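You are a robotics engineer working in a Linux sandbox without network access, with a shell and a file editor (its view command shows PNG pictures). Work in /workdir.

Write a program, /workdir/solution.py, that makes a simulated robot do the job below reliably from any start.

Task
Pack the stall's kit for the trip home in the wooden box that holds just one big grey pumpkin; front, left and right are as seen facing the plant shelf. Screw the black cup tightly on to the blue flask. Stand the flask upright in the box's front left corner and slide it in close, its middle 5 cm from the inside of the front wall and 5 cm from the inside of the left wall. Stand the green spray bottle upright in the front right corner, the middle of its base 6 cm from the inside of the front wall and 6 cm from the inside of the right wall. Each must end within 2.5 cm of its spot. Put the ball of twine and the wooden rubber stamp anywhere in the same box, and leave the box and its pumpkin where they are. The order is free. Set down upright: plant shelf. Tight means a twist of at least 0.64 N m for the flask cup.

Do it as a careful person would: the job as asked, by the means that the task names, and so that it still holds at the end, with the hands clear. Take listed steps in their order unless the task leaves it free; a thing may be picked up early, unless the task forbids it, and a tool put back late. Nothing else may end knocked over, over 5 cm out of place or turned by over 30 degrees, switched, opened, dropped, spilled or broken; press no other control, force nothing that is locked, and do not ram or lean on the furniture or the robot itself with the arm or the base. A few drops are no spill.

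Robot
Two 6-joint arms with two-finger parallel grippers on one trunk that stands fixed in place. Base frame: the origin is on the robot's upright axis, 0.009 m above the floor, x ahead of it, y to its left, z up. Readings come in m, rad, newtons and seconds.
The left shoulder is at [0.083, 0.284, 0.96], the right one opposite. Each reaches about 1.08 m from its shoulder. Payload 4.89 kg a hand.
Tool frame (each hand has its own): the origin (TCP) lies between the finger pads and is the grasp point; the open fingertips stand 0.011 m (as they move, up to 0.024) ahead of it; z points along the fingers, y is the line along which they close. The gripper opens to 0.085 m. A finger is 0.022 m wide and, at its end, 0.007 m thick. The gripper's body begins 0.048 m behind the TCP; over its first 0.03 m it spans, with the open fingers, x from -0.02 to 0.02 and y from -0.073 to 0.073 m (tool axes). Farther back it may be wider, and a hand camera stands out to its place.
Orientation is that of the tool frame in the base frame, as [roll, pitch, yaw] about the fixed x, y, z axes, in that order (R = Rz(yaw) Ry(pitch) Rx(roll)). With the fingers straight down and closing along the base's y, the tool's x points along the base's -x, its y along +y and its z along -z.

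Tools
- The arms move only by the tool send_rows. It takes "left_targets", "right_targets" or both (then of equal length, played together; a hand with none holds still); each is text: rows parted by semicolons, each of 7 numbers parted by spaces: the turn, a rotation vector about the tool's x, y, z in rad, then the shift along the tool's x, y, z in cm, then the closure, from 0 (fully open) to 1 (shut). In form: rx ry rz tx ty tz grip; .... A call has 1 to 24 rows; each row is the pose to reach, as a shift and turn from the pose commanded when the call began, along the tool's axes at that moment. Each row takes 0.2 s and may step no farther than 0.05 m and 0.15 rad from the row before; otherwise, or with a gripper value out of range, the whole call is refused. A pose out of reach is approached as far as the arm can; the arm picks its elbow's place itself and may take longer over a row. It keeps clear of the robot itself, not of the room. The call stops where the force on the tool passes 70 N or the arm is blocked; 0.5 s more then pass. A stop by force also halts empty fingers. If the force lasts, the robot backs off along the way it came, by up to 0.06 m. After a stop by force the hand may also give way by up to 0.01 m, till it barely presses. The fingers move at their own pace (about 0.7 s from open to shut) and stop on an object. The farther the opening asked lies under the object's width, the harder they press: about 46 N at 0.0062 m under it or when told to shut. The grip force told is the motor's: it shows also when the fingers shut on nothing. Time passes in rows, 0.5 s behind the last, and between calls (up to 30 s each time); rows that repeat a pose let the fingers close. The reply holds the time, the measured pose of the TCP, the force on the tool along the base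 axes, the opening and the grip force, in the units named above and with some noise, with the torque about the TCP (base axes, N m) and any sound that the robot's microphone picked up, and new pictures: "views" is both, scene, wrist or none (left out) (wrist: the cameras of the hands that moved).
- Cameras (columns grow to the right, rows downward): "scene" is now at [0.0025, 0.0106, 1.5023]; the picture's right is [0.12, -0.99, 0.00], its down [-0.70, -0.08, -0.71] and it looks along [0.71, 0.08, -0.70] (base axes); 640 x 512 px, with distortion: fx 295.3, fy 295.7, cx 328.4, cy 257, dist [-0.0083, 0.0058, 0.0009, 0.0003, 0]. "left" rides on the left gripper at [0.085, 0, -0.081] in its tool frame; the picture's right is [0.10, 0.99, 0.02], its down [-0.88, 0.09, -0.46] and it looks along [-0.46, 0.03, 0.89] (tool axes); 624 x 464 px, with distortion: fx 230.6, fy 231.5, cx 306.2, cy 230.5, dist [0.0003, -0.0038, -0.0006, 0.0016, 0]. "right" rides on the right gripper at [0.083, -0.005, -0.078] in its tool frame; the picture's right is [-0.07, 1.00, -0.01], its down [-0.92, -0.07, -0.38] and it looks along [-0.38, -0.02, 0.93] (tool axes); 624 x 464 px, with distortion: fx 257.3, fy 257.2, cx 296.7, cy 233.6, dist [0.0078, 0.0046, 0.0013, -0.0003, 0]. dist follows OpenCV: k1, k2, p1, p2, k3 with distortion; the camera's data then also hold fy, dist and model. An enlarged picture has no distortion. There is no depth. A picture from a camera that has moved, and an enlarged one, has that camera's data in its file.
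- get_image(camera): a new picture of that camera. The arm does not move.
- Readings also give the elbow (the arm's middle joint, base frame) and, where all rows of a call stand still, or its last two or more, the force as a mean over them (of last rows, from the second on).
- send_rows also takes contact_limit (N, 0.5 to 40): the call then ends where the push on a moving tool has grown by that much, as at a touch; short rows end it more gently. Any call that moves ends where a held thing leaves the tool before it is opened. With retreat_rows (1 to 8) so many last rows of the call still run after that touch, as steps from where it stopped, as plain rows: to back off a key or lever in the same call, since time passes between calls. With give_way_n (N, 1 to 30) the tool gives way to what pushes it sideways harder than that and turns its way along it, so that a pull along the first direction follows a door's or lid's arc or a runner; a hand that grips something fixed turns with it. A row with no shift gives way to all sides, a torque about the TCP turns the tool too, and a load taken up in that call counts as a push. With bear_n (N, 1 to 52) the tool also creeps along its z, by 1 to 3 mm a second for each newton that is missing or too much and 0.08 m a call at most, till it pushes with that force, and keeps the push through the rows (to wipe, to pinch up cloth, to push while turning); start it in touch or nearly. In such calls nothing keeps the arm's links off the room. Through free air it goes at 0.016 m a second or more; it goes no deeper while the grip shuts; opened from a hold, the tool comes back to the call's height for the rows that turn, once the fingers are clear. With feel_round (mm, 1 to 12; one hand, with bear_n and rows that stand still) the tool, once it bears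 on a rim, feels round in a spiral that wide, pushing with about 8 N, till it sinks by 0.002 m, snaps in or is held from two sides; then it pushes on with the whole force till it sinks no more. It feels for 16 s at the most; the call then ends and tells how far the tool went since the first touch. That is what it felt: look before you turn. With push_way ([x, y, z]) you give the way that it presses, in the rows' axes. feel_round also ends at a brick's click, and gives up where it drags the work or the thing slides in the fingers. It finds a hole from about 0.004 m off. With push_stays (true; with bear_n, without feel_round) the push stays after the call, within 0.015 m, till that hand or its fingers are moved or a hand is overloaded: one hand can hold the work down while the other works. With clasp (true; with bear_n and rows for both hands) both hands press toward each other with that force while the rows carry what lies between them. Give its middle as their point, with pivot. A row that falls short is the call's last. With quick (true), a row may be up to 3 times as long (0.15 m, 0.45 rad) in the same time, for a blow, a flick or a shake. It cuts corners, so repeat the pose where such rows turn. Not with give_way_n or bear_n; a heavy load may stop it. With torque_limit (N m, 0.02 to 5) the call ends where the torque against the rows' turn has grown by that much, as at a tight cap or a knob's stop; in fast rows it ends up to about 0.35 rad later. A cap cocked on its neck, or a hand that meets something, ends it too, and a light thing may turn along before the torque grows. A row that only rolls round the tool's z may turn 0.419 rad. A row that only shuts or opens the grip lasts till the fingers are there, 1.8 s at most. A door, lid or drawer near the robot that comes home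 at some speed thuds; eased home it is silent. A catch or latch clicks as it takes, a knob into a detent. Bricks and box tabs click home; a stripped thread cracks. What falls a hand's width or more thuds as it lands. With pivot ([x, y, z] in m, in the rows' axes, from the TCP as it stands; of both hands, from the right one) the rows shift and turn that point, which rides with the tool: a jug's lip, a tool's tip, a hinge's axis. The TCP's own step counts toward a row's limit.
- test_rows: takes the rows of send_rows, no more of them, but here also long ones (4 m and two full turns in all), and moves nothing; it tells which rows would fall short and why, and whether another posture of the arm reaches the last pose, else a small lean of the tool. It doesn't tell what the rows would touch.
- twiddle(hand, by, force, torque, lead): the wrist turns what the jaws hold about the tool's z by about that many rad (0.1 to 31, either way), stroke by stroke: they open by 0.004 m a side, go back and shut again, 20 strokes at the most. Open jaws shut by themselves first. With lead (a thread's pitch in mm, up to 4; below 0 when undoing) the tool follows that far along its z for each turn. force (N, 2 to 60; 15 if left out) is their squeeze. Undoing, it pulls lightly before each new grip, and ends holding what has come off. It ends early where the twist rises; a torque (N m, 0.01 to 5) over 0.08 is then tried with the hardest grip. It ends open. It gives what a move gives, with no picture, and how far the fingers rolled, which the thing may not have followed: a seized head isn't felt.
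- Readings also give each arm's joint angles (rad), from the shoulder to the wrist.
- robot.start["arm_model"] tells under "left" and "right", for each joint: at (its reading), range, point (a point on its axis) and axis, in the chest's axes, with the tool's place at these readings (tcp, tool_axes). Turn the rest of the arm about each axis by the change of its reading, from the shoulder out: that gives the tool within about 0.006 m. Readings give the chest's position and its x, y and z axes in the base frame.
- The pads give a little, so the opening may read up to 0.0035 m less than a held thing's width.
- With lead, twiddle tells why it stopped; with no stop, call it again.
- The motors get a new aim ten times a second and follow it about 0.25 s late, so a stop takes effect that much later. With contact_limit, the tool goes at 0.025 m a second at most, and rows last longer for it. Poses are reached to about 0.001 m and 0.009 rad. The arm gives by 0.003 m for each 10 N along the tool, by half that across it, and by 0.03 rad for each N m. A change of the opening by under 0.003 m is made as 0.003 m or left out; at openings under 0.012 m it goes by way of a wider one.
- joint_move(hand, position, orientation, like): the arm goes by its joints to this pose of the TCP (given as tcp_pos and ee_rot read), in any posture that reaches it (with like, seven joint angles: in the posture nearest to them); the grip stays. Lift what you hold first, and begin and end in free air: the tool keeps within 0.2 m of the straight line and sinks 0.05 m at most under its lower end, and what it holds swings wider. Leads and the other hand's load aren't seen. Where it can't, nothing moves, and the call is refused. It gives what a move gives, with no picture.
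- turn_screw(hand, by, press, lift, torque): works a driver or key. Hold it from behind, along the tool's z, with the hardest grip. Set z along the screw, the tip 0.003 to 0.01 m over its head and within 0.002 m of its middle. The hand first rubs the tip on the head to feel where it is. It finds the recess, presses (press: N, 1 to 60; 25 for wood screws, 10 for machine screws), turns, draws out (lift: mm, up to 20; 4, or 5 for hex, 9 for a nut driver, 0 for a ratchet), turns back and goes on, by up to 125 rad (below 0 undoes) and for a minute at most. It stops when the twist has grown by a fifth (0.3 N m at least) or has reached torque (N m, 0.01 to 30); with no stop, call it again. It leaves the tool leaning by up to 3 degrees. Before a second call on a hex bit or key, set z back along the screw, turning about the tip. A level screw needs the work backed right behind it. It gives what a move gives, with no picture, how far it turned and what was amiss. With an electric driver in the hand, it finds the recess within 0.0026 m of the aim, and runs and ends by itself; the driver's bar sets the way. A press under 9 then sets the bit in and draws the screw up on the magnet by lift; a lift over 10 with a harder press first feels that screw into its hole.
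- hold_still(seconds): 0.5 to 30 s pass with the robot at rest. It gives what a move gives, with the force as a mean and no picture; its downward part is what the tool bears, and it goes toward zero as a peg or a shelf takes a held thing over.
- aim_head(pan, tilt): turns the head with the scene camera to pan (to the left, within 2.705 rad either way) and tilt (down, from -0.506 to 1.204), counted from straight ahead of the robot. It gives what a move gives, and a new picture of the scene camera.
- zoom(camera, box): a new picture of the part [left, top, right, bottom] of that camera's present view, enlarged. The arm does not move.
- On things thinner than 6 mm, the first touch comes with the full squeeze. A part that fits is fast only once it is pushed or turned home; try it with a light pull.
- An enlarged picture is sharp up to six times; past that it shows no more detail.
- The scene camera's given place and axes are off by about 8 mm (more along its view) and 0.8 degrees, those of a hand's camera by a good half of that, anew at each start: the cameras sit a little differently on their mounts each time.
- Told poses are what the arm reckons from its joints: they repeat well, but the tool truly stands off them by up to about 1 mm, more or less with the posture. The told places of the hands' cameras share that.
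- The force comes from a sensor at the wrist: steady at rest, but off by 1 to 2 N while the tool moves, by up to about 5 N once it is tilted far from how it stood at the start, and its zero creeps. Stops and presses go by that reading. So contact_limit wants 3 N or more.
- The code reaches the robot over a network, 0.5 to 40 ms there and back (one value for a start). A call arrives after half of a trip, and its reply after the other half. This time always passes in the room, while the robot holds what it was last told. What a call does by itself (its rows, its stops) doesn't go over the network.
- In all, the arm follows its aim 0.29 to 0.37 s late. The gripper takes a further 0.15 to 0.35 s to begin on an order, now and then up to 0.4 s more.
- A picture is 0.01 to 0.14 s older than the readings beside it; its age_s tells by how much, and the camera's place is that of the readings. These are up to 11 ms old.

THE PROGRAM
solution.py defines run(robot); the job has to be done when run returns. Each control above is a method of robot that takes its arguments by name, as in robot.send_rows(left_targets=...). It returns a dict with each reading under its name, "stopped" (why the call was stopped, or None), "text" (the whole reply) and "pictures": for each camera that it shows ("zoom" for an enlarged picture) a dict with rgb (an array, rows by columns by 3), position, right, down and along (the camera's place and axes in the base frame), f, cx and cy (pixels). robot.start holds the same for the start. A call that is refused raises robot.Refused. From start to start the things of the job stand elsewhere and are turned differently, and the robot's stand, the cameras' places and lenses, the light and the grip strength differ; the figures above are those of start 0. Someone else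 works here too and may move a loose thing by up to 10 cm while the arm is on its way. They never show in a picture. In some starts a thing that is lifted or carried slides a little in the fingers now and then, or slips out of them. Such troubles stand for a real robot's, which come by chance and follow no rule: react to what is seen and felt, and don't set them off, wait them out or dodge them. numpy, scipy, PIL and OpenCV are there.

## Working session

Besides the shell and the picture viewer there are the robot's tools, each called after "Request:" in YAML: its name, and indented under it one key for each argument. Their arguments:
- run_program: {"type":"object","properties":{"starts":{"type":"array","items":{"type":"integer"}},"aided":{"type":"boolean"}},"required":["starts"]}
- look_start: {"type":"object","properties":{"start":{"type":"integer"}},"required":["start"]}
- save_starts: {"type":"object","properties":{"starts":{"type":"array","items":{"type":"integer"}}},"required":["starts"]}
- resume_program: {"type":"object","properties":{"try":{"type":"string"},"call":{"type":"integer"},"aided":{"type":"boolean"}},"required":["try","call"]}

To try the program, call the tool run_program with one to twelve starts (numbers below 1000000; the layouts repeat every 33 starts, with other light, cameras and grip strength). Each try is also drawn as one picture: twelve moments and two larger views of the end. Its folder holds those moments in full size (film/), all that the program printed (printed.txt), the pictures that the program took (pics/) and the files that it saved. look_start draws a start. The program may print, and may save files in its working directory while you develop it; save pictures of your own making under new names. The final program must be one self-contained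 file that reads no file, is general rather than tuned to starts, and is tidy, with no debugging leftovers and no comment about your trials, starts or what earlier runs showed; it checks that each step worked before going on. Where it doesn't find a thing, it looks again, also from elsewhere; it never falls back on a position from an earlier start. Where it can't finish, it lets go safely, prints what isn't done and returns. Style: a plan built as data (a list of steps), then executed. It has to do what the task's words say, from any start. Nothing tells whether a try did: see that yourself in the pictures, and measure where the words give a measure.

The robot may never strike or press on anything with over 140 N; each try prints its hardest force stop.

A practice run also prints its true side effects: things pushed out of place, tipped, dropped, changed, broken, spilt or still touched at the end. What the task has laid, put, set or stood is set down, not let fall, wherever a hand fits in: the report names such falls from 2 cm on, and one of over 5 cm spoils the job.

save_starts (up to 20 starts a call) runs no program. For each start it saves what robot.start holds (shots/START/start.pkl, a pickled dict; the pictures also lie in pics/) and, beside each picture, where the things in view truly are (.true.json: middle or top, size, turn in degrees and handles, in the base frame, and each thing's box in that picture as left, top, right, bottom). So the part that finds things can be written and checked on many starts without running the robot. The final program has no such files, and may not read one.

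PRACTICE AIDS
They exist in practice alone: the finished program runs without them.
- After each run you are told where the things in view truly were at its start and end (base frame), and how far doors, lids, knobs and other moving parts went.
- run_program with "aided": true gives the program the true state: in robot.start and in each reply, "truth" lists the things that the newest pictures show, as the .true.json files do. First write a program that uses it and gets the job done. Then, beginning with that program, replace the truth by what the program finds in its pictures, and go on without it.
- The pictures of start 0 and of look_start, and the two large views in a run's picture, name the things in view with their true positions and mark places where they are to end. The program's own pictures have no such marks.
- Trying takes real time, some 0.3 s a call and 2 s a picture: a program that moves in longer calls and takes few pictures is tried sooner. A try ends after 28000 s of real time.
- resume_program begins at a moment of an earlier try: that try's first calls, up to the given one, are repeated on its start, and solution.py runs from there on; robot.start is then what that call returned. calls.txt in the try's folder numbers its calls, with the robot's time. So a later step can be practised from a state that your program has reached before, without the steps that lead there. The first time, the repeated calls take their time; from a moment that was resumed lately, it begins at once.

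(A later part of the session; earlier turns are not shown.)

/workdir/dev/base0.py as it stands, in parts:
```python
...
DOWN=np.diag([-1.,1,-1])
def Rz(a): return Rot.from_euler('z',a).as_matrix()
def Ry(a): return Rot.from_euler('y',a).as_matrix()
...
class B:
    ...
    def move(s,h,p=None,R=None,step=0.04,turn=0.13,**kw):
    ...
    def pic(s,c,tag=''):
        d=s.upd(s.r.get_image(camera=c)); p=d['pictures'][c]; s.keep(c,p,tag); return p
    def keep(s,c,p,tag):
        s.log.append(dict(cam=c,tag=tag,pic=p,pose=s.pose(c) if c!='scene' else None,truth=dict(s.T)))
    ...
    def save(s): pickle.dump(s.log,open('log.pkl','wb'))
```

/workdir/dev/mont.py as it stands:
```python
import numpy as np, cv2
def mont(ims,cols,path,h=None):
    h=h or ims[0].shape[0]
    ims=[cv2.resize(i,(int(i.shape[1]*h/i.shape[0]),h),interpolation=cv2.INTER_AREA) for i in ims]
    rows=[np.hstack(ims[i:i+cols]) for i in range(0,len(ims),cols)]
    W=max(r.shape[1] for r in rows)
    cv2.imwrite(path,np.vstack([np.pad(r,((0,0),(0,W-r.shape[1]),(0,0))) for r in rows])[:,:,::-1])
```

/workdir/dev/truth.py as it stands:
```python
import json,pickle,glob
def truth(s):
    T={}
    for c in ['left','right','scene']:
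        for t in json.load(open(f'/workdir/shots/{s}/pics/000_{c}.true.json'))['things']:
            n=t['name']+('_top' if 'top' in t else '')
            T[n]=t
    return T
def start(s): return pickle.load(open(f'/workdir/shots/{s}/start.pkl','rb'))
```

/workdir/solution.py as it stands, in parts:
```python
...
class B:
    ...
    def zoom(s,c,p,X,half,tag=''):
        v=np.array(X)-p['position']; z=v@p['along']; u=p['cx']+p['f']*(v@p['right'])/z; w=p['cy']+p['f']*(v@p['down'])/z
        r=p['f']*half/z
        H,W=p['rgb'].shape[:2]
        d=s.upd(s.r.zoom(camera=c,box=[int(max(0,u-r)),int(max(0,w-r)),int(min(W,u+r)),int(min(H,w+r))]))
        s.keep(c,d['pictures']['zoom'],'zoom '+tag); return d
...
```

Request:
run_program:
  starts: [0]
  aided: true

```text
start 0: the program ran to its end; ended at 79 s after 32 calls; force stops 0; side effects: none; picture: runs/004_start0/film.png
truly, at the start (base frame, m): flask cup middle [0.528, 0.32, 0.784], turned -90.0 degrees; vacuum flask middle [0.539, 0.199, 0.877], turned -154.0 degrees; left wooden box top [0.906, -0.194, 0.72], turned -90.0 degrees; plant mister middle [0.695, 0.542, 0.863], turned -90.0 degrees; twine ball middle [0.672, 0.238, 0.787], turned 45.0 degrees; left wooden box middle [0.908, -0.193, 0.778], turned -90.0 degrees; rubber stamp middle [0.726, 0.338, 0.79], turned -11.0 degrees; plant mister trigger middle [0.695, 0.572, 0.931], turned to -0.0 degrees (shut 0.0, open 20.0)
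truly, at the end (base frame, m): flask cup middle [0.538, 0.196, 0.983], turned -22.0 degrees; vacuum flask middle [0.538, 0.196, 0.877], turned -176.0 degrees; left wooden box top [0.906, -0.194, 0.72], turned -90.0 degrees; plant mister middle [0.695, 0.542, 0.863], turned -90.0 degrees; twine ball middle [0.672, 0.238, 0.787], turned 45.0 degrees; left wooden box middle [0.908, -0.193, 0.778], turned -90.0 degrees; rubber stamp middle [0.726, 0.338, 0.79], turned -11.0 degrees; plant mister trigger middle [0.695, 0.572, 0.931], turned to -0.0 degrees (shut 0.0, open 20.0)
truly, parts that move: plant mister trigger turns from 0 (shut) to 20 (open) degrees: -0 at the start, -0 to -0 on the way, -0 at the end
w': -90.0, 'tilt': 1, 'foot_top_z': [1.042, 1.109]} {'name': 'vacuum flask', 'centre': [0.539, 0.199, 0.877], 'size': [0.076, 0.076, 0.253], 'yaw': -154.0, 'tilt': 0, 'foot_top_z': [0.751, 1.004]}
over 30.6 None [[0.5384, 0.1991, 1.0558], [-3.14, 0.0, -3.14], [0.3, -0.1, 0.4], [0.0, 0.04, 0.02], 0.072, 46.0] ["left joints allow a turn about the tool's z of: [3.142, -2.793]"]
    {'name': 'flask cup', 'centre': [0.539, 0.199, 1.051], 'size': [0.074, 0.072, 0.066], 'yaw': 0.0, 'tilt': 0, 'foot_top_z': [1.018, 1.084]} {'name': 'vacuum flask', 'centre': [0.539, 0.199, 0.877], 'size': [0.076, 0.076, 0.253], 'yaw': -154.0, 'tilt': 0, 'foot_top_z': [0.751, 1.004]}
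STOP stopped in row 19 (left hand): the force on the tool changed by as much as was asked; the commanded pose now lies on the row's line, as far along as the tool got
ins 34.9 stopped in row 19 (left hand): the force on the tool changed by as much as was asked; the commanded pose now lies on the row's line, as far along as the tool got [[0.5387, 0.1989, 0.9919], [-3.14, 0.0, -3.14], [0.6, -1.2, 1.2], [0.07, 0.1, 0.0], 0.072, 45.9] ["left joints allow a turn about the tool's z of: [3.142, -2.793]", "stopped in row 19 (left hand): the force on the tool changed by as much as was asked; the commanded pose now lies on the row's line, as far along as the tool got"]
    {'name': 'flask cup', 'centre': [0.539, 0.199, 0.987], 'size': [0.074, 0.072, 0.066], 'yaw': 0.0, 'tilt': 0, 'foot_top_z': [0.954, 1.02]} {'name': 'vacuum flask', 'centre': [0.539, 0.199, 0.877], 'size': [0.076, 0.076, 0.253], 'yaw': -154.0, 'tilt': 0, 'foot_top_z': [0.751, 1.004]}
tw 73.3 the twist at the wrist rose to the torque asked for [[0.5391, 0.1971, 0.9898], [-3.133, 0.004, 2.759], [1.0, 0.0, 0.4], [0.0, 0.13, 0.0], 0.0848, 0.1] ['fingers rolled: 6.458', 'strokes: 5', 'stopped: the twist at the wrist rose to the torque asked for']
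[0.29, -0.46, 0.26] [3.3, -1.4, -1.9]
    {'name': 'flask cup', 'centre': [0.537, 0.197, 0.983], 'size': [0.074, 0.072, 0.066], 'yaw': -22.0, 'tilt': 0, 'foot_top_z': [0.95, 1.016]} {'name': 'vacuum flask', 'centre': [0.538, 0.197, 0.877], 'size': [0.076, 0.076, 0.253], 'yaw': -176.0, 'tilt': 0, 'foot_top_z': [0.751, 1.004]}
    {'name': 'flask cup', 'centre': [0.537, 0.197, 0.983], 'size': [0.074, 0.072, 0.066], 'yaw': -22.0, 'tilt': 0, 'foot_top_z': [0.95, 1.016]} {'name': 'vacuum flask', 'centre': [0.538, 0.197, 0.877], 'size': [0.076, 0.076, 0.253], 'yaw': -176.0, 'tilt': 0, 'foot_top_z': [0.751, 1.004]}
```

```bash
cd /workdir; head -8 runs/004_start0/printed.txt | cut -c1-330; cd dev; python3 -c "
import pickle; from mont import *
L=pickle.load(open('../runs/004_start0/log.pkl','rb'))
mont([L[i]['pic']['rgb'] for i in (0,1,2,3,4,6,7,8,9,10,11,13)],4,'a.jpg',340)
"
```

```text
down 9.9 None [[0.5279, 0.3206, 0.7888], [-3.14, 0.002, 1.571], [0.4, -0.1, 0.3], [0.0, 0.06, 0.01], 0.0851, 0.0] ["left joints allow a turn about the tool's z of: [1.396, -4.712]"]
grip 12.3 None [[0.5278, 0.3206, 0.789], [-3.14, 0.002, 1.571], [0.5, 0.1, 0.7], [0.0, 0.07, 0.01], 0.072, 45.5] ["left joints allow a turn about the tool's z of: [1.396, -4.712]"]
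up 14.6 None [[0.5272, 0.3185, 1.0804], [3.14, -0.007, 1.571], [0.6, -0.5, -1.1], [0.07, 0.07, -0.01], 0.072, 45.8] ["left joints allow a turn about the tool's z of: [1.396, -4.538]"]
r0 17.8 None [[0.4459, 0.1102, 1.0432], [3.133, 1.394, -2.389], [2.2, 0.3, -1.5], [0.23, -0.25, 0.29], 0.0851, 0.0] ["right joints allow a turn about the tool's z of: [2.967, -2.967]"]
r1 19.3 None [[0.4679, 0.1316, 0.9187], [3.132, 1.398, -2.389], [2.0, 0.9, -1.8], [0.27, -0.27, 0.21], 0.0851, 0.1] ["right joints allow a turn about the tool's z of: [2.967, -2.967]"]
r2 23.9 None [[0.5383, 0.1976, 0.9011], [3.132, 1.396, -2.389], [1.9, 0.4, -1.9], [0.27, -0.29, 0.25], 0.0851, 0.0] ["right joints allow a turn about the tool's z of: [2.967, -2.967]"]
rg 26.4 None [[0.5385, 0.1974, 0.9012], [3.129, 1.396, -2.391], [1.7, 0.9, -1.8], [0.51, -0.23, 0.24], 0.0731, 44.9] ["right joints allow a turn about the tool's z of: [2.967, -2.967]"]
    {'name': 'flask cup', 'centre': [0.527, 0.318, 1.075], 'size': [0.074, 0.072, 0.066], 'yaw': -90.0, 'tilt': 1, 'foot_top_z': [1.042, 1.109]} {'name': 'vacuum flask', 'centre': [0.539, 0.199, 0.877], 'size': [0.076, 0.076, 0.253], 'yaw': -154.0, 'tilt': 0, 'foot_top_z': [0.751, 1.004]}
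```

View /workdir/dev/a.jpg

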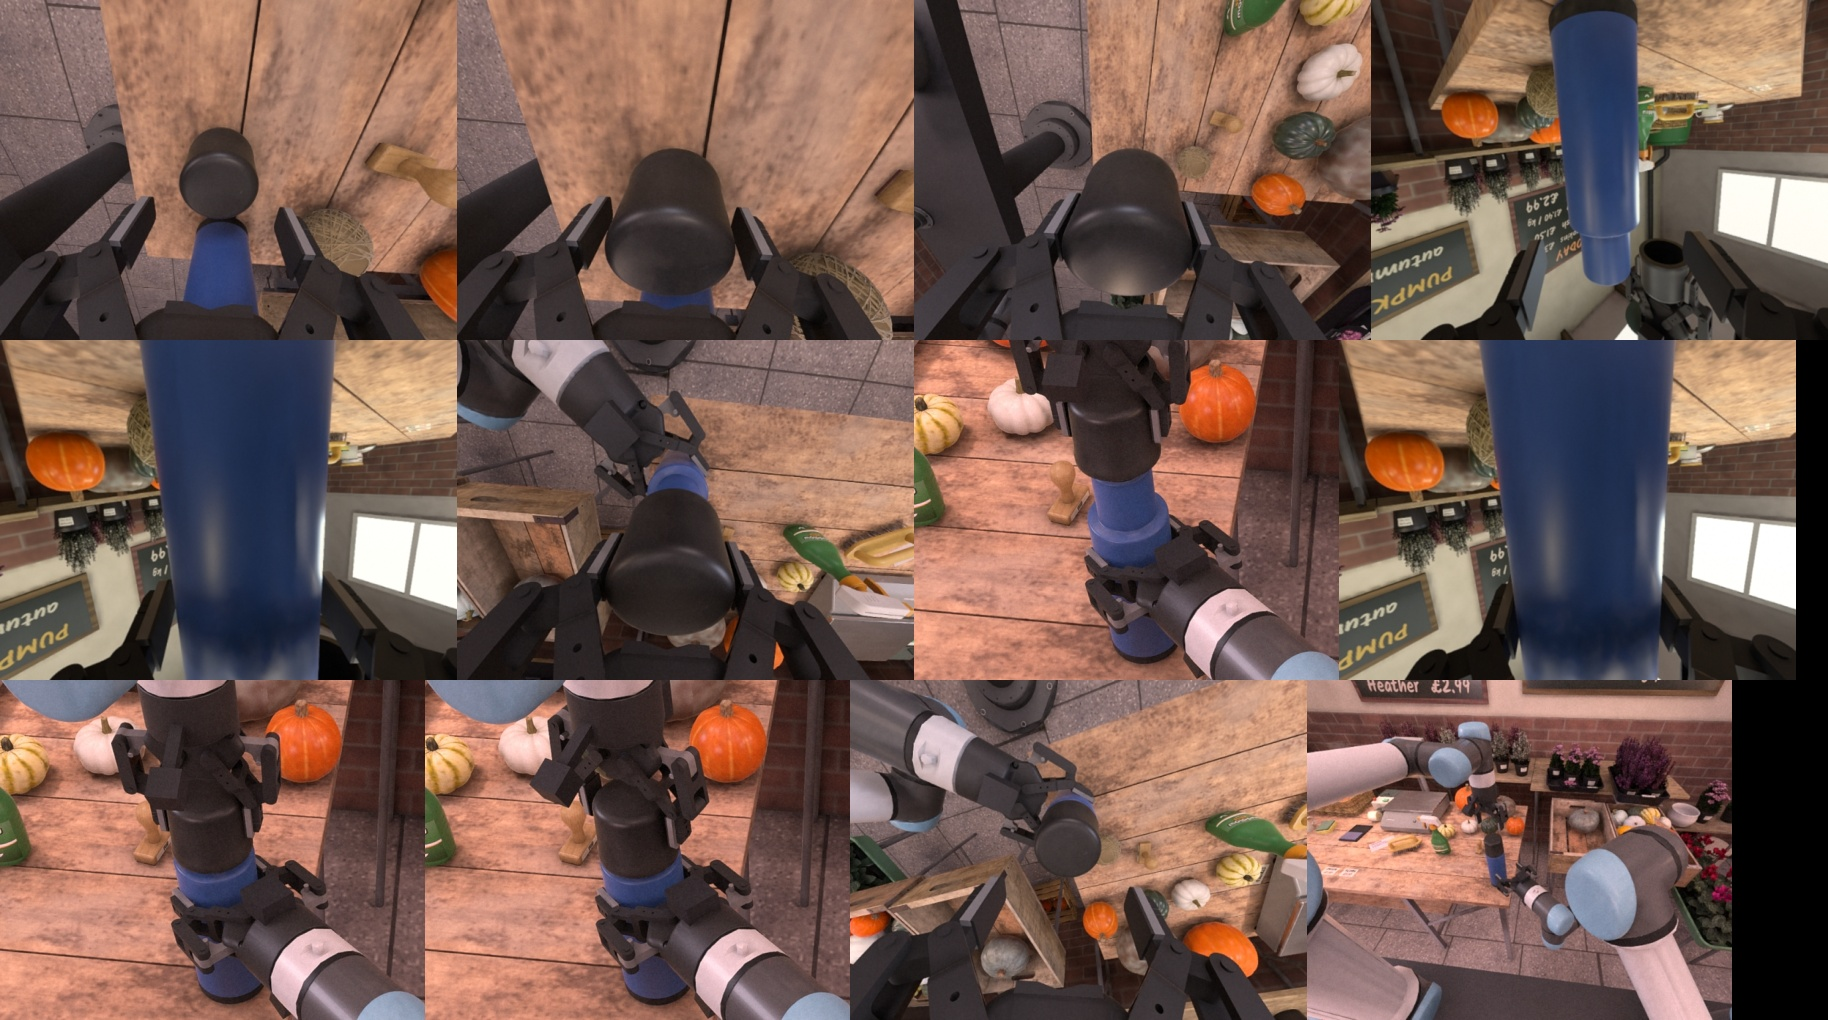

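```bash
cd /workdir; df -h . | tail -1; cat dev/base0.py > solution.py; cat >> solution.py <<'E'
def ori(psi,phi): return Rz(psi)@Ry(-phi)@DOWN
def run(robot):
    b=B(robot)
    def station(h,x,y,z,psi,phi,k):
        for dx,dy in ((0,-.0225),(0,.0225),(-.039,0)):
            d=b.move(h,[x+dx,y+dy,z],ori(psi,phi),step=.048,turn=.145,views='wrist'); b.keep(h,d['pictures'][h],k)
            for l in d['text'].split('\n'):
                if 'reach' in l: print(h,k,l)
    b.move('right',[.45,-.42,1.2],ori(0,0))
    for k,s in enumerate([(.62,.35,1.12,0,-.35),(.68,.48,1.12,-1.4,0),(.64,.55,1.12,0,0),(.6,.35,1.14,0,.3),(.64,.15,1.12,0,0),(.68,.22,1.12,1.4,0)]): station('left',*s,k)
    b.move('left',[.45,.62,1.2],ori(0.5,0))
    for k,s in enumerate([(.72,-.25,1.12,0,0),(.77,-.3,1.08,-1.4,0),(.82,-.2,1.1,0,.3),(.77,-.2,1.08,1.4,0),(.55,.03,1.12,1.2,-.2)]): station('right',*s,k)
    b.move('right',[.42,-.6,1.2],ori(-.5,0))
    b.pic('scene')
    b.save()
E
```

```text
/dev/vda        252G  1.6G   80G   2% /
```

Request:
run_program:
  starts: [0,1,2,4,6,7,13,16,18,21,22,28]
  aided: true

```text
start 0: the program ran to its end; ended at 57 s after 37 calls; force stops 0; side effects: none; picture: runs/005_start0/film.png
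truly, at the start (base frame, m): flask cup middle [0.528, 0.32, 0.784], turned -90.0 degrees; vacuum flask middle [0.539, 0.199, 0.877], turned -154.0 degrees; left wooden box top [0.906, -0.194, 0.72], turned -90.0 degrees; plant mister middle [0.695, 0.542, 0.863], turned -90.0 degrees; twine ball middle [0.672, 0.238, 0.787], turned 45.0 degrees; left wooden box middle [0.908, -0.193, 0.778], turned -90.0 degrees; rubber stamp middle [0.726, 0.338, 0.79], turned -11.0 degrees; plant mister trigger middle [0.695, 0.572, 0.931], turned to -0.0 degrees (shut 0.0, open 20.0)
truly, at the end (base frame, m): flask cup middle [0.528, 0.32, 0.784], turned -90.0 degrees; vacuum flask middle [0.539, 0.199, 0.877], turned -154.0 degrees; left wooden box top [0.906, -0.194, 0.72], turned -90.0 degrees; plant mister middle [0.695, 0.542, 0.863], turned -90.0 degrees; twine ball middle [0.672, 0.238, 0.787], turned 45.0 degrees; left wooden box middle [0.908, -0.193, 0.778], turned -90.0 degrees; rubber stamp middle [0.726, 0.338, 0.79], turned -11.0 degrees; plant mister trigger middle [0.695, 0.572, 0.931], turned to -0.0 degrees (shut 0.0, open 20.0)
truly, parts that move: plant mister trigger turns from 0 (shut) to 20 (open) degrees: -0 at the start, -0 to -0 on the way, -0 at the end; shop scale tare button slides from 0 (shut) to 2 (open) mm: -0 at the start, -0 to -0 on the way, -0 at the end

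start 1: the program ran to its end; ended at 56 s after 37 calls; force stops 0; side effects: none; picture: runs/005_start1/film.png
truly, at the start (base frame, m): flask cup middle [0.544, 0.258, 0.799], turned -93.0 degrees; vacuum flask middle [0.533, 0.147, 0.893], turned 30.0 degrees; left wooden box top [0.894, -0.275, 0.735], turned -93.0 degrees; plant mister middle [0.615, 0.546, 0.879], turned -93.0 degrees; twine ball middle [0.744, 0.223, 0.799], turned -126.0 degrees; left wooden box middle [0.897, -0.275, 0.793], turned -93.0 degrees; rubber stamp middle [0.691, 0.127, 0.805], turned -151.0 degrees; plant mister trigger middle [0.616, 0.577, 0.946], turned to -0.0 degrees (shut 0.0, open 20.0)
truly, at the end (base frame, m): flask cup middle [0.544, 0.258, 0.799], turned -93.0 degrees; vacuum flask middle [0.533, 0.147, 0.893], turned 30.0 degrees; left wooden box top [0.894, -0.275, 0.735], turned -93.0 degrees; plant mister middle [0.615, 0.546, 0.879], turned -93.0 degrees; twine ball middle [0.744, 0.223, 0.799], turned -126.0 degrees; left wooden box middle [0.897, -0.275, 0.793], turned -93.0 degrees; rubber stamp middle [0.691, 0.127, 0.805], turned -151.0 degrees; plant mister trigger middle [0.616, 0.577, 0.946], turned to -0.0 degrees (shut 0.0, open 20.0); small pumpkin middle [0.67, -0.573, 0.834], turned -158.0 degrees; small pumpkin middle [0.666, -0.682, 0.842], turned 123.0 degrees
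truly, parts that move: plant mister trigger turns from 0 (shut) to 20 (open) degrees: -0 at the start, -0 to -0 on the way, -0 at the end; shop scale tare button slides from 0 (shut) to 2 (open) mm: -0 at the start, -0 to -0 on the way, -0 at the end

start 2: the program ran to its end; ended at 64 s after 37 calls; force stops 0; side effects: none; picture: runs/005_start2/film.png
truly, at the start (base frame, m): flask cup middle [0.535, 0.187, 0.794], turned -97.0 degrees; vacuum flask middle [0.645, 0.051, 0.887], turned -152.0 degrees; left wooden box top [0.846, -0.369, 0.73], turned -97.0 degrees; plant mister middle [0.646, 0.221, 0.873], turned -97.0 degrees; twine ball middle [0.757, 0.161, 0.797], turned 67.0 degrees; left wooden box middle [0.848, -0.369, 0.788], turned -97.0 degrees; rubber stamp middle [0.757, 0.063, 0.8], turned -112.0 degrees; plant mister trigger middle [0.649, 0.252, 0.941], turned to -0.0 degrees (shut 0.0, open 20.0)
truly, at the end (base frame, m): flask cup middle [0.535, 0.187, 0.794], turned -97.0 degrees; vacuum flask middle [0.645, 0.051, 0.887], turned -152.0 degrees; left wooden box top [0.846, -0.369, 0.73], turned -97.0 degrees; plant mister middle [0.646, 0.221, 0.873], turned -97.0 degrees; twine ball middle [0.757, 0.161, 0.797], turned 67.0 degrees; left wooden box middle [0.848, -0.369, 0.788], turned -97.0 degrees; rubber stamp middle [0.757, 0.063, 0.8], turned -112.0 degrees; small pumpkin middle [0.6, -0.656, 0.826], turned -160.0 degrees; small pumpkin middle [0.589, -0.759, 0.836], turned 119.0 degrees; white acorn squash middle [0.665, -0.723, 0.852], turned -112.0 degrees
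truly, parts that move: plant mister trigger turns from 0 (shut) to 20 (open) degrees: -0 at the start, -0 to -0 on the way, -0 at the end; shop scale tare button slides from 0 (shut) to 2 (open) mm: -0 at the start, -0 to -0 on the way, -0 at the end

start 4: the program ran to its end; ended at 62 s after 37 calls; force stops 0; side effects: none; picture: runs/005_start4/film.png
truly, at the start (base frame, m): flask cup middle [0.502, 0.293, 0.787], turned -84.0 degrees; vacuum flask middle [0.602, 0.258, 0.881], turned -82.0 degrees; left wooden box top [0.93, -0.179, 0.723], turned -84.0 degrees; plant mister middle [0.465, 0.463, 0.867], turned -84.0 degrees; twine ball middle [0.596, 0.425, 0.789], turned -64.0 degrees; left wooden box middle [0.932, -0.178, 0.781], turned -84.0 degrees; rubber stamp middle [0.505, 0.208, 0.793], turned -173.0 degrees; plant mister trigger middle [0.461, 0.493, 0.935], turned to -0.0 degrees (shut 0.0, open 20.0)
truly, at the end (base frame, m): flask cup middle [0.502, 0.293, 0.787], turned -84.0 degrees; vacuum flask middle [0.602, 0.258, 0.881], turned -82.0 degrees; left wooden box top [0.93, -0.179, 0.723], turned -84.0 degrees; plant mister middle [0.465, 0.463, 0.867], turned -84.0 degrees; twine ball middle [0.596, 0.425, 0.789], turned -64.0 degrees; left wooden box middle [0.932, -0.178, 0.781], turned -84.0 degrees; rubber stamp middle [0.505, 0.208, 0.793], turned -173.0 degrees; plant mister trigger middle [0.461, 0.493, 0.935], turned to -0.0 degrees (shut 0.0, open 20.0)
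truly, parts that move: plant mister trigger turns from 0 (shut) to 20 (open) degrees: -0 at the start, -0 to -0 on the way, -0 at the end; shop scale tare button slides from 0 (shut) to 2 (open) mm: -0 at the start, -0 to -0 on the way, -0 at the end

start 6: the program ran to its end; ended at 62 s after 37 calls; force stops 0; side effects: none; picture: runs/005_start6/film.png
truly, at the start (base frame, m): flask cup middle [0.586, 0.216, 0.784], turned -95.0 degrees; vacuum flask middle [0.611, 0.119, 0.877], turned -105.0 degrees; left wooden box top [0.919, -0.328, 0.719], turned -95.0 degrees; plant mister middle [0.768, 0.361, 0.863], turned -95.0 degrees; twine ball middle [0.799, 0.095, 0.785], turned 74.0 degrees; left wooden box middle [0.921, -0.328, 0.777], turned -95.0 degrees; rubber stamp middle [0.702, 0.118, 0.789], turned -34.0 degrees; plant mister trigger middle [0.771, 0.391, 0.931], turned to -0.0 degrees (shut 0.0, open 20.0)
truly, at the end (base frame, m): flask cup middle [0.586, 0.216, 0.784], turned -95.0 degrees; vacuum flask middle [0.611, 0.119, 0.877], turned -105.0 degrees; left wooden box top [0.919, -0.328, 0.719], turned -95.0 degrees; plant mister middle [0.768, 0.361, 0.863], turned -95.0 degrees; twine ball middle [0.799, 0.095, 0.785], turned 74.0 degrees; left wooden box middle [0.921, -0.328, 0.777], turned -95.0 degrees; rubber stamp middle [0.702, 0.118, 0.789], turned -34.0 degrees
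truly, parts that move: plant mister trigger turns from 0 (shut) to 20 (open) degrees: -0 at the start, -0 to -0 on the way, -0 at the end; shop scale tare button slides from 0 (shut) to 2 (open) mm: -0 at the start, -0 to -0 on the way, -0 at the end

start 7: the program ran to its end; ended at 59 s after 37 calls; force stops 0; side effects: none; picture: runs/005_start7/film.png
truly, at the start (base frame, m): flask cup middle [0.536, 0.302, 0.797], turned -92.0 degrees; vacuum flask middle [0.532, 0.151, 0.891], turned 59.0 degrees; left wooden box top [0.896, -0.225, 0.733], turned -92.0 degrees; plant mister middle [0.544, 0.584, 0.877], turned -92.0 degrees; twine ball middle [0.761, 0.333, 0.798], turned 72.0 degrees; left wooden box middle [0.898, -0.224, 0.791], turned -92.0 degrees; rubber stamp middle [0.773, 0.171, 0.803], turned 179.0 degrees; plant mister trigger middle [0.545, 0.615, 0.945], turned to -0.0 degrees (shut 0.0, open 20.0)
truly, at the end (base frame, m): flask cup middle [0.536, 0.302, 0.797], turned -92.0 degrees; vacuum flask middle [0.532, 0.151, 0.891], turned 59.0 degrees; left wooden box top [0.896, -0.225, 0.733], turned -92.0 degrees; plant mister middle [0.544, 0.584, 0.877], turned -92.0 degrees; twine ball middle [0.761, 0.333, 0.798], turned 72.0 degrees; left wooden box middle [0.898, -0.224, 0.791], turned -92.0 degrees; rubber stamp middle [0.773, 0.171, 0.803], turned 179.0 degrees; plant mister trigger middle [0.545, 0.615, 0.945], turned to -0.0 degrees (shut 0.0, open 20.0); small pumpkin middle [0.674, -0.636, 0.84], turned 124.0 degrees
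truly, parts that move: plant mister trigger turns from 0 (shut) to 20 (open) degrees: -0 at the start, -0 to -0 on the way, -0 at the end; shop scale tare button slides from 0 (shut) to 2 (open) mm: -0 at the start, -0 to -0 on the way, -0 at the end

start 13: the program ran to its end; ended at 65 s after 37 calls; force stops 0; side effects: none; picture: runs/005_start13/film.png
truly, at the start (base frame, m): flask cup middle [0.567, 0.227, 0.79], turned -93.0 degrees; vacuum flask middle [0.669, 0.165, 0.884], turned 180.0 degrees; left wooden box top [0.912, -0.31, 0.726], turned -93.0 degrees; plant mister middle [0.812, 0.299, 0.869], turned -93.0 degrees; twine ball middle [0.783, 0.063, 0.79], turned 145.0 degrees; left wooden box middle [0.914, -0.31, 0.784], turned -93.0 degrees; rubber stamp middle [0.707, 0.267, 0.796], turned 2.0 degrees; plant mister trigger middle [0.814, 0.33, 0.937], turned to -0.0 degrees (shut 0.0, open 20.0)
truly, at the end (base frame, m): flask cup middle [0.567, 0.227, 0.79], turned -93.0 degrees; vacuum flask middle [0.669, 0.165, 0.884], turned 180.0 degrees; left wooden box top [0.912, -0.31, 0.726], turned -93.0 degrees; plant mister middle [0.812, 0.299, 0.869], turned -93.0 degrees; twine ball middle [0.783, 0.063, 0.79], turned 145.0 degrees; left wooden box middle [0.914, -0.31, 0.784], turned -93.0 degrees; rubber stamp middle [0.707, 0.267, 0.796], turned 2.0 degrees
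truly, parts that move: plant mister trigger turns from 0 (shut) to 20 (open) degrees: -0 at the start, -0 to -0 on the way, -0 at the end; shop scale tare button slides from 0 (shut) to 2 (open) mm: -0 at the start, -0 to -0 on the way, -0 at the end

start 16: the program ran to its end; ended at 56 s after 37 calls; force stops 0; side effects: none; picture: runs/005_start16/film.png
truly, at the start (base frame, m): flask cup middle [0.559, 0.271, 0.791], turned -91.0 degrees; vacuum flask middle [0.563, 0.151, 0.884], turned -60.0 degrees; left wooden box top [0.926, -0.25, 0.726], turned -91.0 degrees; plant mister middle [0.472, 0.262, 0.87], turned -91.0 degrees; twine ball middle [0.686, 0.228, 0.79], turned -134.0 degrees; left wooden box middle [0.929, -0.25, 0.784], turned -91.0 degrees; rubber stamp middle [0.749, 0.348, 0.796], turned -127.0 degrees; plant mister trigger middle [0.472, 0.293, 0.938], turned to -0.0 degrees (shut 0.0, open 20.0)
truly, at the end (base frame, m): flask cup middle [0.559, 0.271, 0.791], turned -91.0 degrees; vacuum flask middle [0.563, 0.151, 0.884], turned -60.0 degrees; left wooden box top [0.926, -0.25, 0.726], turned -91.0 degrees; plant mister middle [0.472, 0.262, 0.87], turned -91.0 degrees; twine ball middle [0.686, 0.228, 0.79], turned -134.0 degrees; left wooden box middle [0.929, -0.25, 0.784], turned -91.0 degrees; rubber stamp middle [0.749, 0.348, 0.796], turned -127.0 degrees; plant mister trigger middle [0.472, 0.293, 0.938], turned to -0.0 degrees (shut 0.0, open 20.0)
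truly, parts that move: plant mister trigger turns from 0 (shut) to 20 (open) degrees: -0 at the start, -0 to -0 on the way, -0 at the end; shop scale tare button slides from 0 (shut) to 2 (open) mm: -0 at the start, -0 to -0 on the way, -0 at the end

start 18: the program ran to its end; ended at 58 s after 37 calls; force stops 0; side effects: none; picture: runs/005_start18/film.png
truly, at the start (base frame, m): flask cup middle [0.549, 0.36, 0.788], turned -83.0 degrees; vacuum flask middle [0.531, 0.205, 0.881], turned 89.0 degrees; left wooden box top [0.985, -0.105, 0.724], turned -83.0 degrees; plant mister middle [0.742, 0.599, 0.867], turned -83.0 degrees; twine ball middle [0.736, 0.479, 0.791], turned -106.0 degrees; left wooden box middle [0.987, -0.104, 0.782], turned -83.0 degrees; rubber stamp middle [0.647, 0.288, 0.794], turned -34.0 degrees; plant mister trigger middle [0.738, 0.629, 0.935], turned to -0.0 degrees (shut 0.0, open 20.0)
truly, at the end (base frame, m): flask cup middle [0.549, 0.36, 0.788], turned -83.0 degrees; vacuum flask middle [0.531, 0.205, 0.881], turned 89.0 degrees; left wooden box top [0.985, -0.105, 0.724], turned -83.0 degrees; plant mister middle [0.742, 0.599, 0.867], turned -83.0 degrees; twine ball middle [0.736, 0.479, 0.791], turned -106.0 degrees; left wooden box middle [0.987, -0.104, 0.782], turned -83.0 degrees; rubber stamp middle [0.647, 0.288, 0.794], turned -34.0 degrees; plant mister trigger middle [0.738, 0.629, 0.935], turned to -0.0 degrees (shut 0.0, open 20.0)
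truly, parts that move: plant mister trigger turns from 0 (shut) to 20 (open) degrees: -0 at the start, -0 to -0 on the way, -0 at the end; shop scale tare button slides from 0 (shut) to 2 (open) mm: -0 at the start, -0 to -0 on the way, -0 at the end

start 21: the program ran to its end; ended at 58 s after 37 calls; force stops 0; side effects: none; picture: runs/005_start21/film.png
truly, at the start (base frame, m): flask cup middle [0.601, 0.284, 0.792], turned -91.0 degrees; vacuum flask middle [0.733, 0.233, 0.885], turned -17.0 degrees; left wooden box top [0.972, -0.234, 0.728], turned -91.0 degrees; plant mister middle [0.58, 0.401, 0.871], turned -91.0 degrees; twine ball middle [0.84, 0.386, 0.795], turned -105.0 degrees; left wooden box middle [0.974, -0.234, 0.786], turned -91.0 degrees; rubber stamp middle [0.823, 0.134, 0.798], turned -68.0 degrees; plant mister trigger middle [0.58, 0.432, 0.939], turned to -0.0 degrees (shut 0.0, open 20.0)
truly, at the end (base frame, m): flask cup middle [0.601, 0.284, 0.792], turned -91.0 degrees; vacuum flask middle [0.733, 0.233, 0.885], turned -17.0 degrees; left wooden box top [0.972, -0.234, 0.728], turned -91.0 degrees; plant mister middle [0.58, 0.401, 0.871], turned -91.0 degrees; twine ball middle [0.84, 0.386, 0.795], turned -105.0 degrees; left wooden box middle [0.974, -0.234, 0.786], turned -91.0 degrees; rubber stamp middle [0.823, 0.134, 0.798], turned -68.0 degrees; plant mister trigger middle [0.58, 0.432, 0.939], turned to -0.0 degrees (shut 0.0, open 20.0)
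truly, parts that move: plant mister trigger turns from 0 (shut) to 20 (open) degrees: -0 at the start, -0 to -0 on the way, -0 at the end; shop scale tare button slides from 0 (shut) to 2 (open) mm: -0 at the start, -0 to -0 on the way, -0 at the end

start 22: the program ran to its end; ended at 62 s after 37 calls; force stops 0; side effects: none; picture: runs/005_start22/film.png
truly, at the start (base frame, m): flask cup middle [0.533, 0.361, 0.803], turned -85.0 degrees; vacuum flask middle [0.655, 0.444, 0.896], turned 106.0 degrees; left wooden box top [0.949, -0.122, 0.739], turned -85.0 degrees; plant mister middle [0.74, 0.544, 0.882], turned -85.0 degrees; twine ball middle [0.644, 0.24, 0.805], turned -43.0 degrees; left wooden box middle [0.951, -0.121, 0.797], turned -85.0 degrees; rubber stamp middle [0.678, 0.348, 0.809], turned 26.0 degrees; plant mister trigger middle [0.737, 0.575, 0.95], turned to -0.0 degrees (shut 0.0, open 20.0)
truly, at the end (base frame, m): flask cup middle [0.533, 0.361, 0.803], turned -85.0 degrees; vacuum flask middle [0.655, 0.444, 0.896], turned 106.0 degrees; left wooden box top [0.949, -0.122, 0.739], turned -85.0 degrees; plant mister middle [0.74, 0.544, 0.882], turned -85.0 degrees; twine ball middle [0.644, 0.24, 0.805], turned -43.0 degrees; left wooden box middle [0.951, -0.121, 0.797], turned -85.0 degrees; rubber stamp middle [0.678, 0.348, 0.809], turned 26.0 degrees; plant mister trigger middle [0.737, 0.575, 0.95], turned to -0.0 degrees (shut 0.0, open 20.0)
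truly, parts that move: plant mister trigger turns from 0 (shut) to 20 (open) degrees: -0 at the start, -0 to -0 on the way, -0 at the end; shop scale tare button slides from 0 (shut) to 2 (open) mm: -0 at the start, -0 to -0 on the way, -0 at the end

start 28: the program ran to its end; ended at 59 s after 37 calls; force stops 0; side effects: none; picture: runs/005_start28/film.png
truly, at the start (base frame, m): flask cup middle [0.493, 0.307, 0.794], turned -85.0 degrees; vacuum flask middle [0.537, 0.208, 0.887], turned 124.0 degrees; left wooden box top [0.91, -0.175, 0.73], turned -85.0 degrees; plant mister middle [0.741, 0.257, 0.873], turned -85.0 degrees; twine ball middle [0.648, 0.287, 0.793], turned 180.0 degrees; left wooden box middle [0.912, -0.175, 0.788], turned -85.0 degrees; rubber stamp middle [0.694, 0.152, 0.8], turned -165.0 degrees; plant mister trigger middle [0.739, 0.288, 0.941], turned to -0.0 degrees (shut 0.0, open 20.0)
truly, at the end (base frame, m): flask cup middle [0.493, 0.307, 0.794], turned -85.0 degrees; vacuum flask middle [0.537, 0.208, 0.887], turned 124.0 degrees; left wooden box top [0.91, -0.175, 0.73], turned -85.0 degrees; plant mister middle [0.741, 0.257, 0.873], turned -85.0 degrees; twine ball middle [0.648, 0.287, 0.793], turned 180.0 degrees; left wooden box middle [0.912, -0.175, 0.788], turned -85.0 degrees; rubber stamp middle [0.694, 0.152, 0.8], turned -165.0 degrees
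truly, parts that move: plant mister trigger turns from 0 (shut) to 20 (open) degrees: -0 at the start, -0 to -0 on the way, -0 at the end; shop scale tare button slides from 0 (shut) to 2 (open) mm: -0 at the start, -0 to -0 on the way, -0 at the end
```

```bash
cd /workdir; mkdir -p dev/src
cat > dev/src/10_head.py <<'E'
import itertools
from dataclasses import dataclass, field, replace

import cv2
import numpy as np
from scipy import ndimage
from scipy.optimize import least_squares
from scipy.sparse import coo_matrix
from scipy.sparse.csgraph import connected_components
from scipy.spatial import cKDTree
from scipy.spatial.transform import Rotation

UP = np.array([0.0, 0.0, 1.0])


def unit(v):
    return v / np.maximum(np.linalg.norm(v, axis=-1, keepdims=True), 1e-12)


def about_z(angle):
    c, s = np.cos(angle), np.sin(angle)
    return np.array([[c, -s, 0.0], [s, c, 0.0], [0.0, 0.0, 1.0]])
E
cat > dev/src/20_view.py <<'E'


# ---------------------------------------------------------------- cameras

# Blocks (x, y, z ranges in the tool frame) that cover the gripper at any opening down to 6 cm.
GRIPPER_BLOCKS = (
    ((-0.013, 0.013), (0.039, 0.054), (-0.03, 0.015)),
    ((-0.013, 0.013), (-0.054, -0.039), (-0.03, 0.015)),
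    ((-0.022, 0.022), (0.02, 0.078), (-0.07, -0.02)),
    ((-0.022, 0.022), (-0.078, -0.02), (-0.07, -0.02)),
    ((-0.03, 0.03), (-0.03, 0.03), (-0.07, -0.044)),
)


class View:
    """A picture, freed of distortion, with the camera's place and axes (right, down, along)."""

    def __init__(self, picture, mount=np.zeros(6), tool=None):
        self.K = np.array([[picture["f"], 0.0, picture["cx"]],
                           [0.0, picture.get("fy", picture["f"]), picture["cy"]],
                           [0.0, 0.0, 1.0]])
        self.rgb = np.ascontiguousarray(picture["rgb"], dtype=np.uint8)
        if picture.get("dist") is not None:
            maps = cv2.initUndistortRectifyMap(self.K, np.array(picture["dist"], float), None,
                                               self.K, self.rgb.shape[1::-1], cv2.CV_32FC1)
            self.rgb = cv2.remap(self.rgb, *maps, cv2.INTER_CUBIC, borderMode=cv2.BORDER_REPLICATE)
        axes = np.column_stack([picture["right"], picture["down"], picture["along"]])
        self.told = np.array(picture["position"], float), Rotation.from_matrix(axes).as_matrix()
        self.tool = tool
        self.remount(mount)

    def remount(self, mount):
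        """Corrects the told pose by the mount's error: a shift and a turn in the camera's axes."""
        position, axes = self.told
        self.position = position + axes @ mount[:3]
        self.axes = axes @ Rotation.from_rotvec(mount[3:]).as_matrix()
        self.clear = np.full(self.rgb.shape[:2], 255, np.uint8)
        if self.tool is not None:
            for block in GRIPPER_BLOCKS:
                corners = np.array(list(itertools.product(*block))) @ self.tool[1].T + self.tool[0]
                pixels = np.clip(self.project(corners)[0], -5000, 5000).astype(np.int32)
                cv2.fillConvexPoly(self.clear, cv2.convexHull(pixels), 0)

    def project(self, points):
        local = (points - self.position) @ self.axes
        depth = np.maximum(local[..., 2], 1e-3)
        return local[..., :2] / depth[..., None] * self.K[[0, 1], [0, 1]] + self.K[:2, 2], depth

    def rays(self, pixels):
        flat = (pixels - self.K[:2, 2]) / self.K[[0, 1], [0, 1]]
        return unit(np.concatenate([flat, np.ones_like(flat[..., :1])], -1) @ self.axes.T)

    def sample(self, image, points):
        """The image's values where the points appear, and whether the camera can see them."""
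        pixels, depth = self.project(points)
        height, width = self.clear.shape
        u, v = np.rint(pixels[..., 0]).astype(int), np.rint(pixels[..., 1]).astype(int)
        seen = (depth > 0.01) & (u > 0) & (u < width - 1) & (v > 0) & (v < height - 1)
        u, v = np.clip(u, 0, width - 1), np.clip(v, 0, height - 1)
        return image[v, u], seen & (self.clear[v, u] > 0)

    def warp(self, image, axes, K, size, how=cv2.INTER_LINEAR):
        """The image as a camera at the same place with other axes and another lens would see it."""
        return cv2.warpPerspective(image, K @ axes.T @ self.axes @ np.linalg.inv(self.K), size,
                                   flags=how)


def downward_axes(right):
    right = unit(right)
    along = unit(-UP + right * right[2])
    return np.column_stack([right, np.cross(along, right), along])


def landmarks(view):
    """Rays to distinctive spots and their descriptors, taken as if seen from straight above."""
    axes = downward_axes(np.array([0.0, 1.0, 0.0]))
    K = np.array([[320.0, 0, 400], [0, 320.0, 400], [0, 0, 1]])
    grey = view.warp(cv2.cvtColor(view.rgb, cv2.COLOR_RGB2GRAY), axes, K, (800, 800))
    mask = cv2.erode(view.warp(view.clear, axes, K, (800, 800), cv2.INTER_NEAREST), np.ones((15, 15)))
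    spots, descriptors = cv2.SIFT_create(1500, contrastThreshold=0.015).detectAndCompute(grey, mask)
    pixels = np.array([(*spot.pt, 1.0) for spot in spots]).reshape(-1, 3)
    return unit(pixels @ np.linalg.inv(K).T @ axes.T), descriptors


def solve_mount(views):
    """The error of a hand camera's told mount that makes the rays to common landmarks meet."""
    marks = [landmarks(view) for view in views]
    first = np.cumsum([0] + [len(rays) for rays, _ in marks])
    links = []
    for a, b in itertools.combinations(range(len(views)), 2):
        if min(len(marks[a][0]), len(marks[b][0])) < 10:
            continue
        pairs = cv2.BFMatcher().knnMatch(marks[a][1], marks[b][1], k=2)
        i, j = np.array([(m.queryIdx, m.trainIdx) for m, n in pairs
                         if m.distance < 0.75 * n.distance], int).reshape(-1, 2).T
        normal = np.cross(marks[a][0][i], marks[b][0][j])
        meet = np.abs(unit(normal) @ (views[b].position - views[a].position)) < 0.035
        links += list(zip(first[a] + i[meet], first[b] + j[meet]))
    if len(links) < 60:
        return None
    graph = coo_matrix((np.ones(len(links)), np.array(links).T), shape=(first[-1],) * 2)
    track = connected_components(graph, directed=False)[1]
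    owner = np.repeat(np.arange(len(views)), np.diff(first))
    local = np.concatenate([rays @ view.axes for (rays, _), view in zip(marks, views)])
    positions = np.array([view.told[0] for view in views])
    axes = np.array([view.told[1] for view in views])

    def misses(mount, use):
        index = np.unique(track[use], return_inverse=True)[1]
        origin = (positions + axes @ mount[:3])[owner[use]]
        rays = np.einsum("nij,nj->ni", axes[owner[use]], Rotation.from_rotvec(mount[3:]).apply(local[use]))
        across = np.eye(3) - rays[:, :, None] * rays[:, None, :]
        lhs, rhs = np.zeros((index.max() + 1, 3, 3)), np.zeros((index.max() + 1, 3, 1))
        np.add.at(lhs, index, across)
        np.add.at(rhs, index, across @ origin[..., None])
        points = np.linalg.solve(lhs + 1e-9 * np.eye(3), rhs)[index, :, 0]
        return unit(points - origin) - rays

    mount = np.zeros(6)
    use = np.bincount(track)[track] > 1
    for limit in (0.06, 0.015, 0.006):
        bad = np.linalg.norm(misses(mount, use), axis=1) > limit
        use &= ~np.isin(track, track[use][bad])
        if use.sum() < 100:
            return None
        mount = least_squares(lambda m: misses(m, use).ravel(), mount, loss="soft_l1",
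                              f_scale=limit / 6, x_scale=0.01).x
    return mount
E
cat > dev/load.py <<'E'
import glob,pickle,sys,time
sys.path.insert(0,'/workdir/dev')
from truth import *
from mont import mont
import types
src=''.join(open(f).read() for f in sorted(glob.glob('/workdir/dev/src/*.py')))
open('/workdir/dev/sol_all.py','w').write(src)
from sol_all import *
import sol_all
S=[0,1,2,4,6,7,13,16,18,21,22,28]
def views(s,cam,mount=None):
    L=[l for l in pickle.load(open(f'/workdir/runs/005_start{s}/log.pkl','rb')) if l['cam']==cam]
    if mount is None: mount=pickle.load(open('/workdir/dev/mounts.pkl','rb'))[s,cam]
    return [View(l['pic'],mount,l['pose']) for l in L]
E
cd dev; cat > t1.py <<'E'
from load import *
np.set_printoptions(precision=2,suppress=True,linewidth=200)
M={}
for s in S:
  for cam in('left','right'):
    V=views(s,cam,np.zeros(6)); t=time.time()
    ms=np.array([solve_mount(V[k::3]) for k in range(3)])
    M[s,cam]=ms.mean(0)
    print(s,cam,ms.mean(0)*1e3,ms.std(0)*1e3,round((time.time()-t)/3,1))
pickle.dump(M,open('mounts.pkl','wb'))
E
python3 t1.py
```

```text
0 left [0.23 2.68 4.41 0.36 1.01 9.37] [0.35 1.43 1.48 2.21 1.14 2.36] 0.8
0 right [-5.38 -5.04 -2.25 -5.35  0.72 -3.37] [0.23 0.18 0.85 0.39 0.68 0.92] 0.6
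1 left [-1.95  7.04  3.63 -4.54 -0.46 -0.19] [0.34 0.6  0.55 0.25 0.92 1.36] 0.8
1 right [  1.3   -3.89  -7.58   3.31 -12.32  -3.87] [0.12 0.6  1.13 0.14 0.77 1.05] 0.7
2 left [  2.28  -1.4    7.75  -3.05  -3.49 -10.37] [0.18 0.41 0.5  0.87 0.25 0.62] 0.8
2 right [ 1.34 -5.12 -4.92  8.56  5.27 -3.19] [0.07 0.17 0.22 0.16 0.46 0.33] 0.7
4 left [ 1.6  -3.47 -0.52 -8.3   0.12 -1.72] [0.25 0.41 0.79 1.02 0.84 1.04] 0.8
4 right [ 0.66 -2.52  5.22  5.97  1.71  6.54] [0.29 0.26 0.81 0.26 0.3  1.2 ] 0.6
6 left [-2.6   0.11  1.2  -3.02  6.33 -3.34] [0.16 0.12 0.09 0.34 0.46 0.35] 0.8
6 right [-3.53 -1.86  2.15  0.93  1.9  -0.26] [0.09 0.77 0.82 0.36 0.43 0.68] 0.6
7 left [ 6.94  1.19  4.51 -7.95  2.69 -0.04] [0.41 0.22 0.99 1.34 0.45 0.38] 0.7
7 right [-2.83  1.53  6.44 -2.81  2.54  3.16] [0.12 0.56 0.32 0.21 0.73 1.63] 0.6
13 left [ 2.81 -5.14  2.93 -1.93 -0.13  5.01] [0.09 0.21 1.   1.1  0.23 0.36] 0.8
13 right [ 3.77 -4.33 10.71 -1.36  1.92  9.12] [0.21 1.1  1.76 0.58 0.65 1.3 ] 0.6
16 left [ 3.72  0.62  4.43 -2.53  1.11  8.89] [0.21 0.16 0.42 0.28 0.23 0.12] 0.8
16 right [ 0.94  0.57 -1.11  0.15 -1.71  2.7 ] [0.08 0.07 0.13 0.09 0.32 0.46] 0.6
18 left [ 1.49  3.99  1.95  1.92 -1.46  2.16] [0.14 0.15 0.38 0.23 0.24 0.36] 0.8
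18 right [ 0.35  1.86 -6.02 -7.07  3.83  0.38] [0.06 0.2  0.28 0.06 0.17 0.46] 0.6
21 left [-0.84 -1.81  0.97  2.96  4.57 -0.18] [0.5  0.76 0.44 1.75 1.11 0.56] 0.8
21 right [-7.91  3.7  -0.64 -5.84  7.54 -6.58] [0.01 0.62 1.2  0.14 0.57 0.99] 0.6
22 left [ 1.82  0.78 12.5   2.02 -1.03  1.39] [0.04 0.1  0.36 0.25 0.33 0.29] 0.7
22 right [-3.81 -4.29  0.14 -4.54 -2.07 -1.91] [0.06 0.24 0.7  0.14 0.73 1.56] 0.6
28 left [-0.3  -2.49 -2.64  4.41  2.31 -3.24] [0.03 0.39 0.33 0.3  0.07 0.1 ] 0.8
28 right [ 5.59  1.67  2.43 -3.77  3.65  7.13] [0.19 0.04 0.21 0.27 0.3  0.19] 0.6
```

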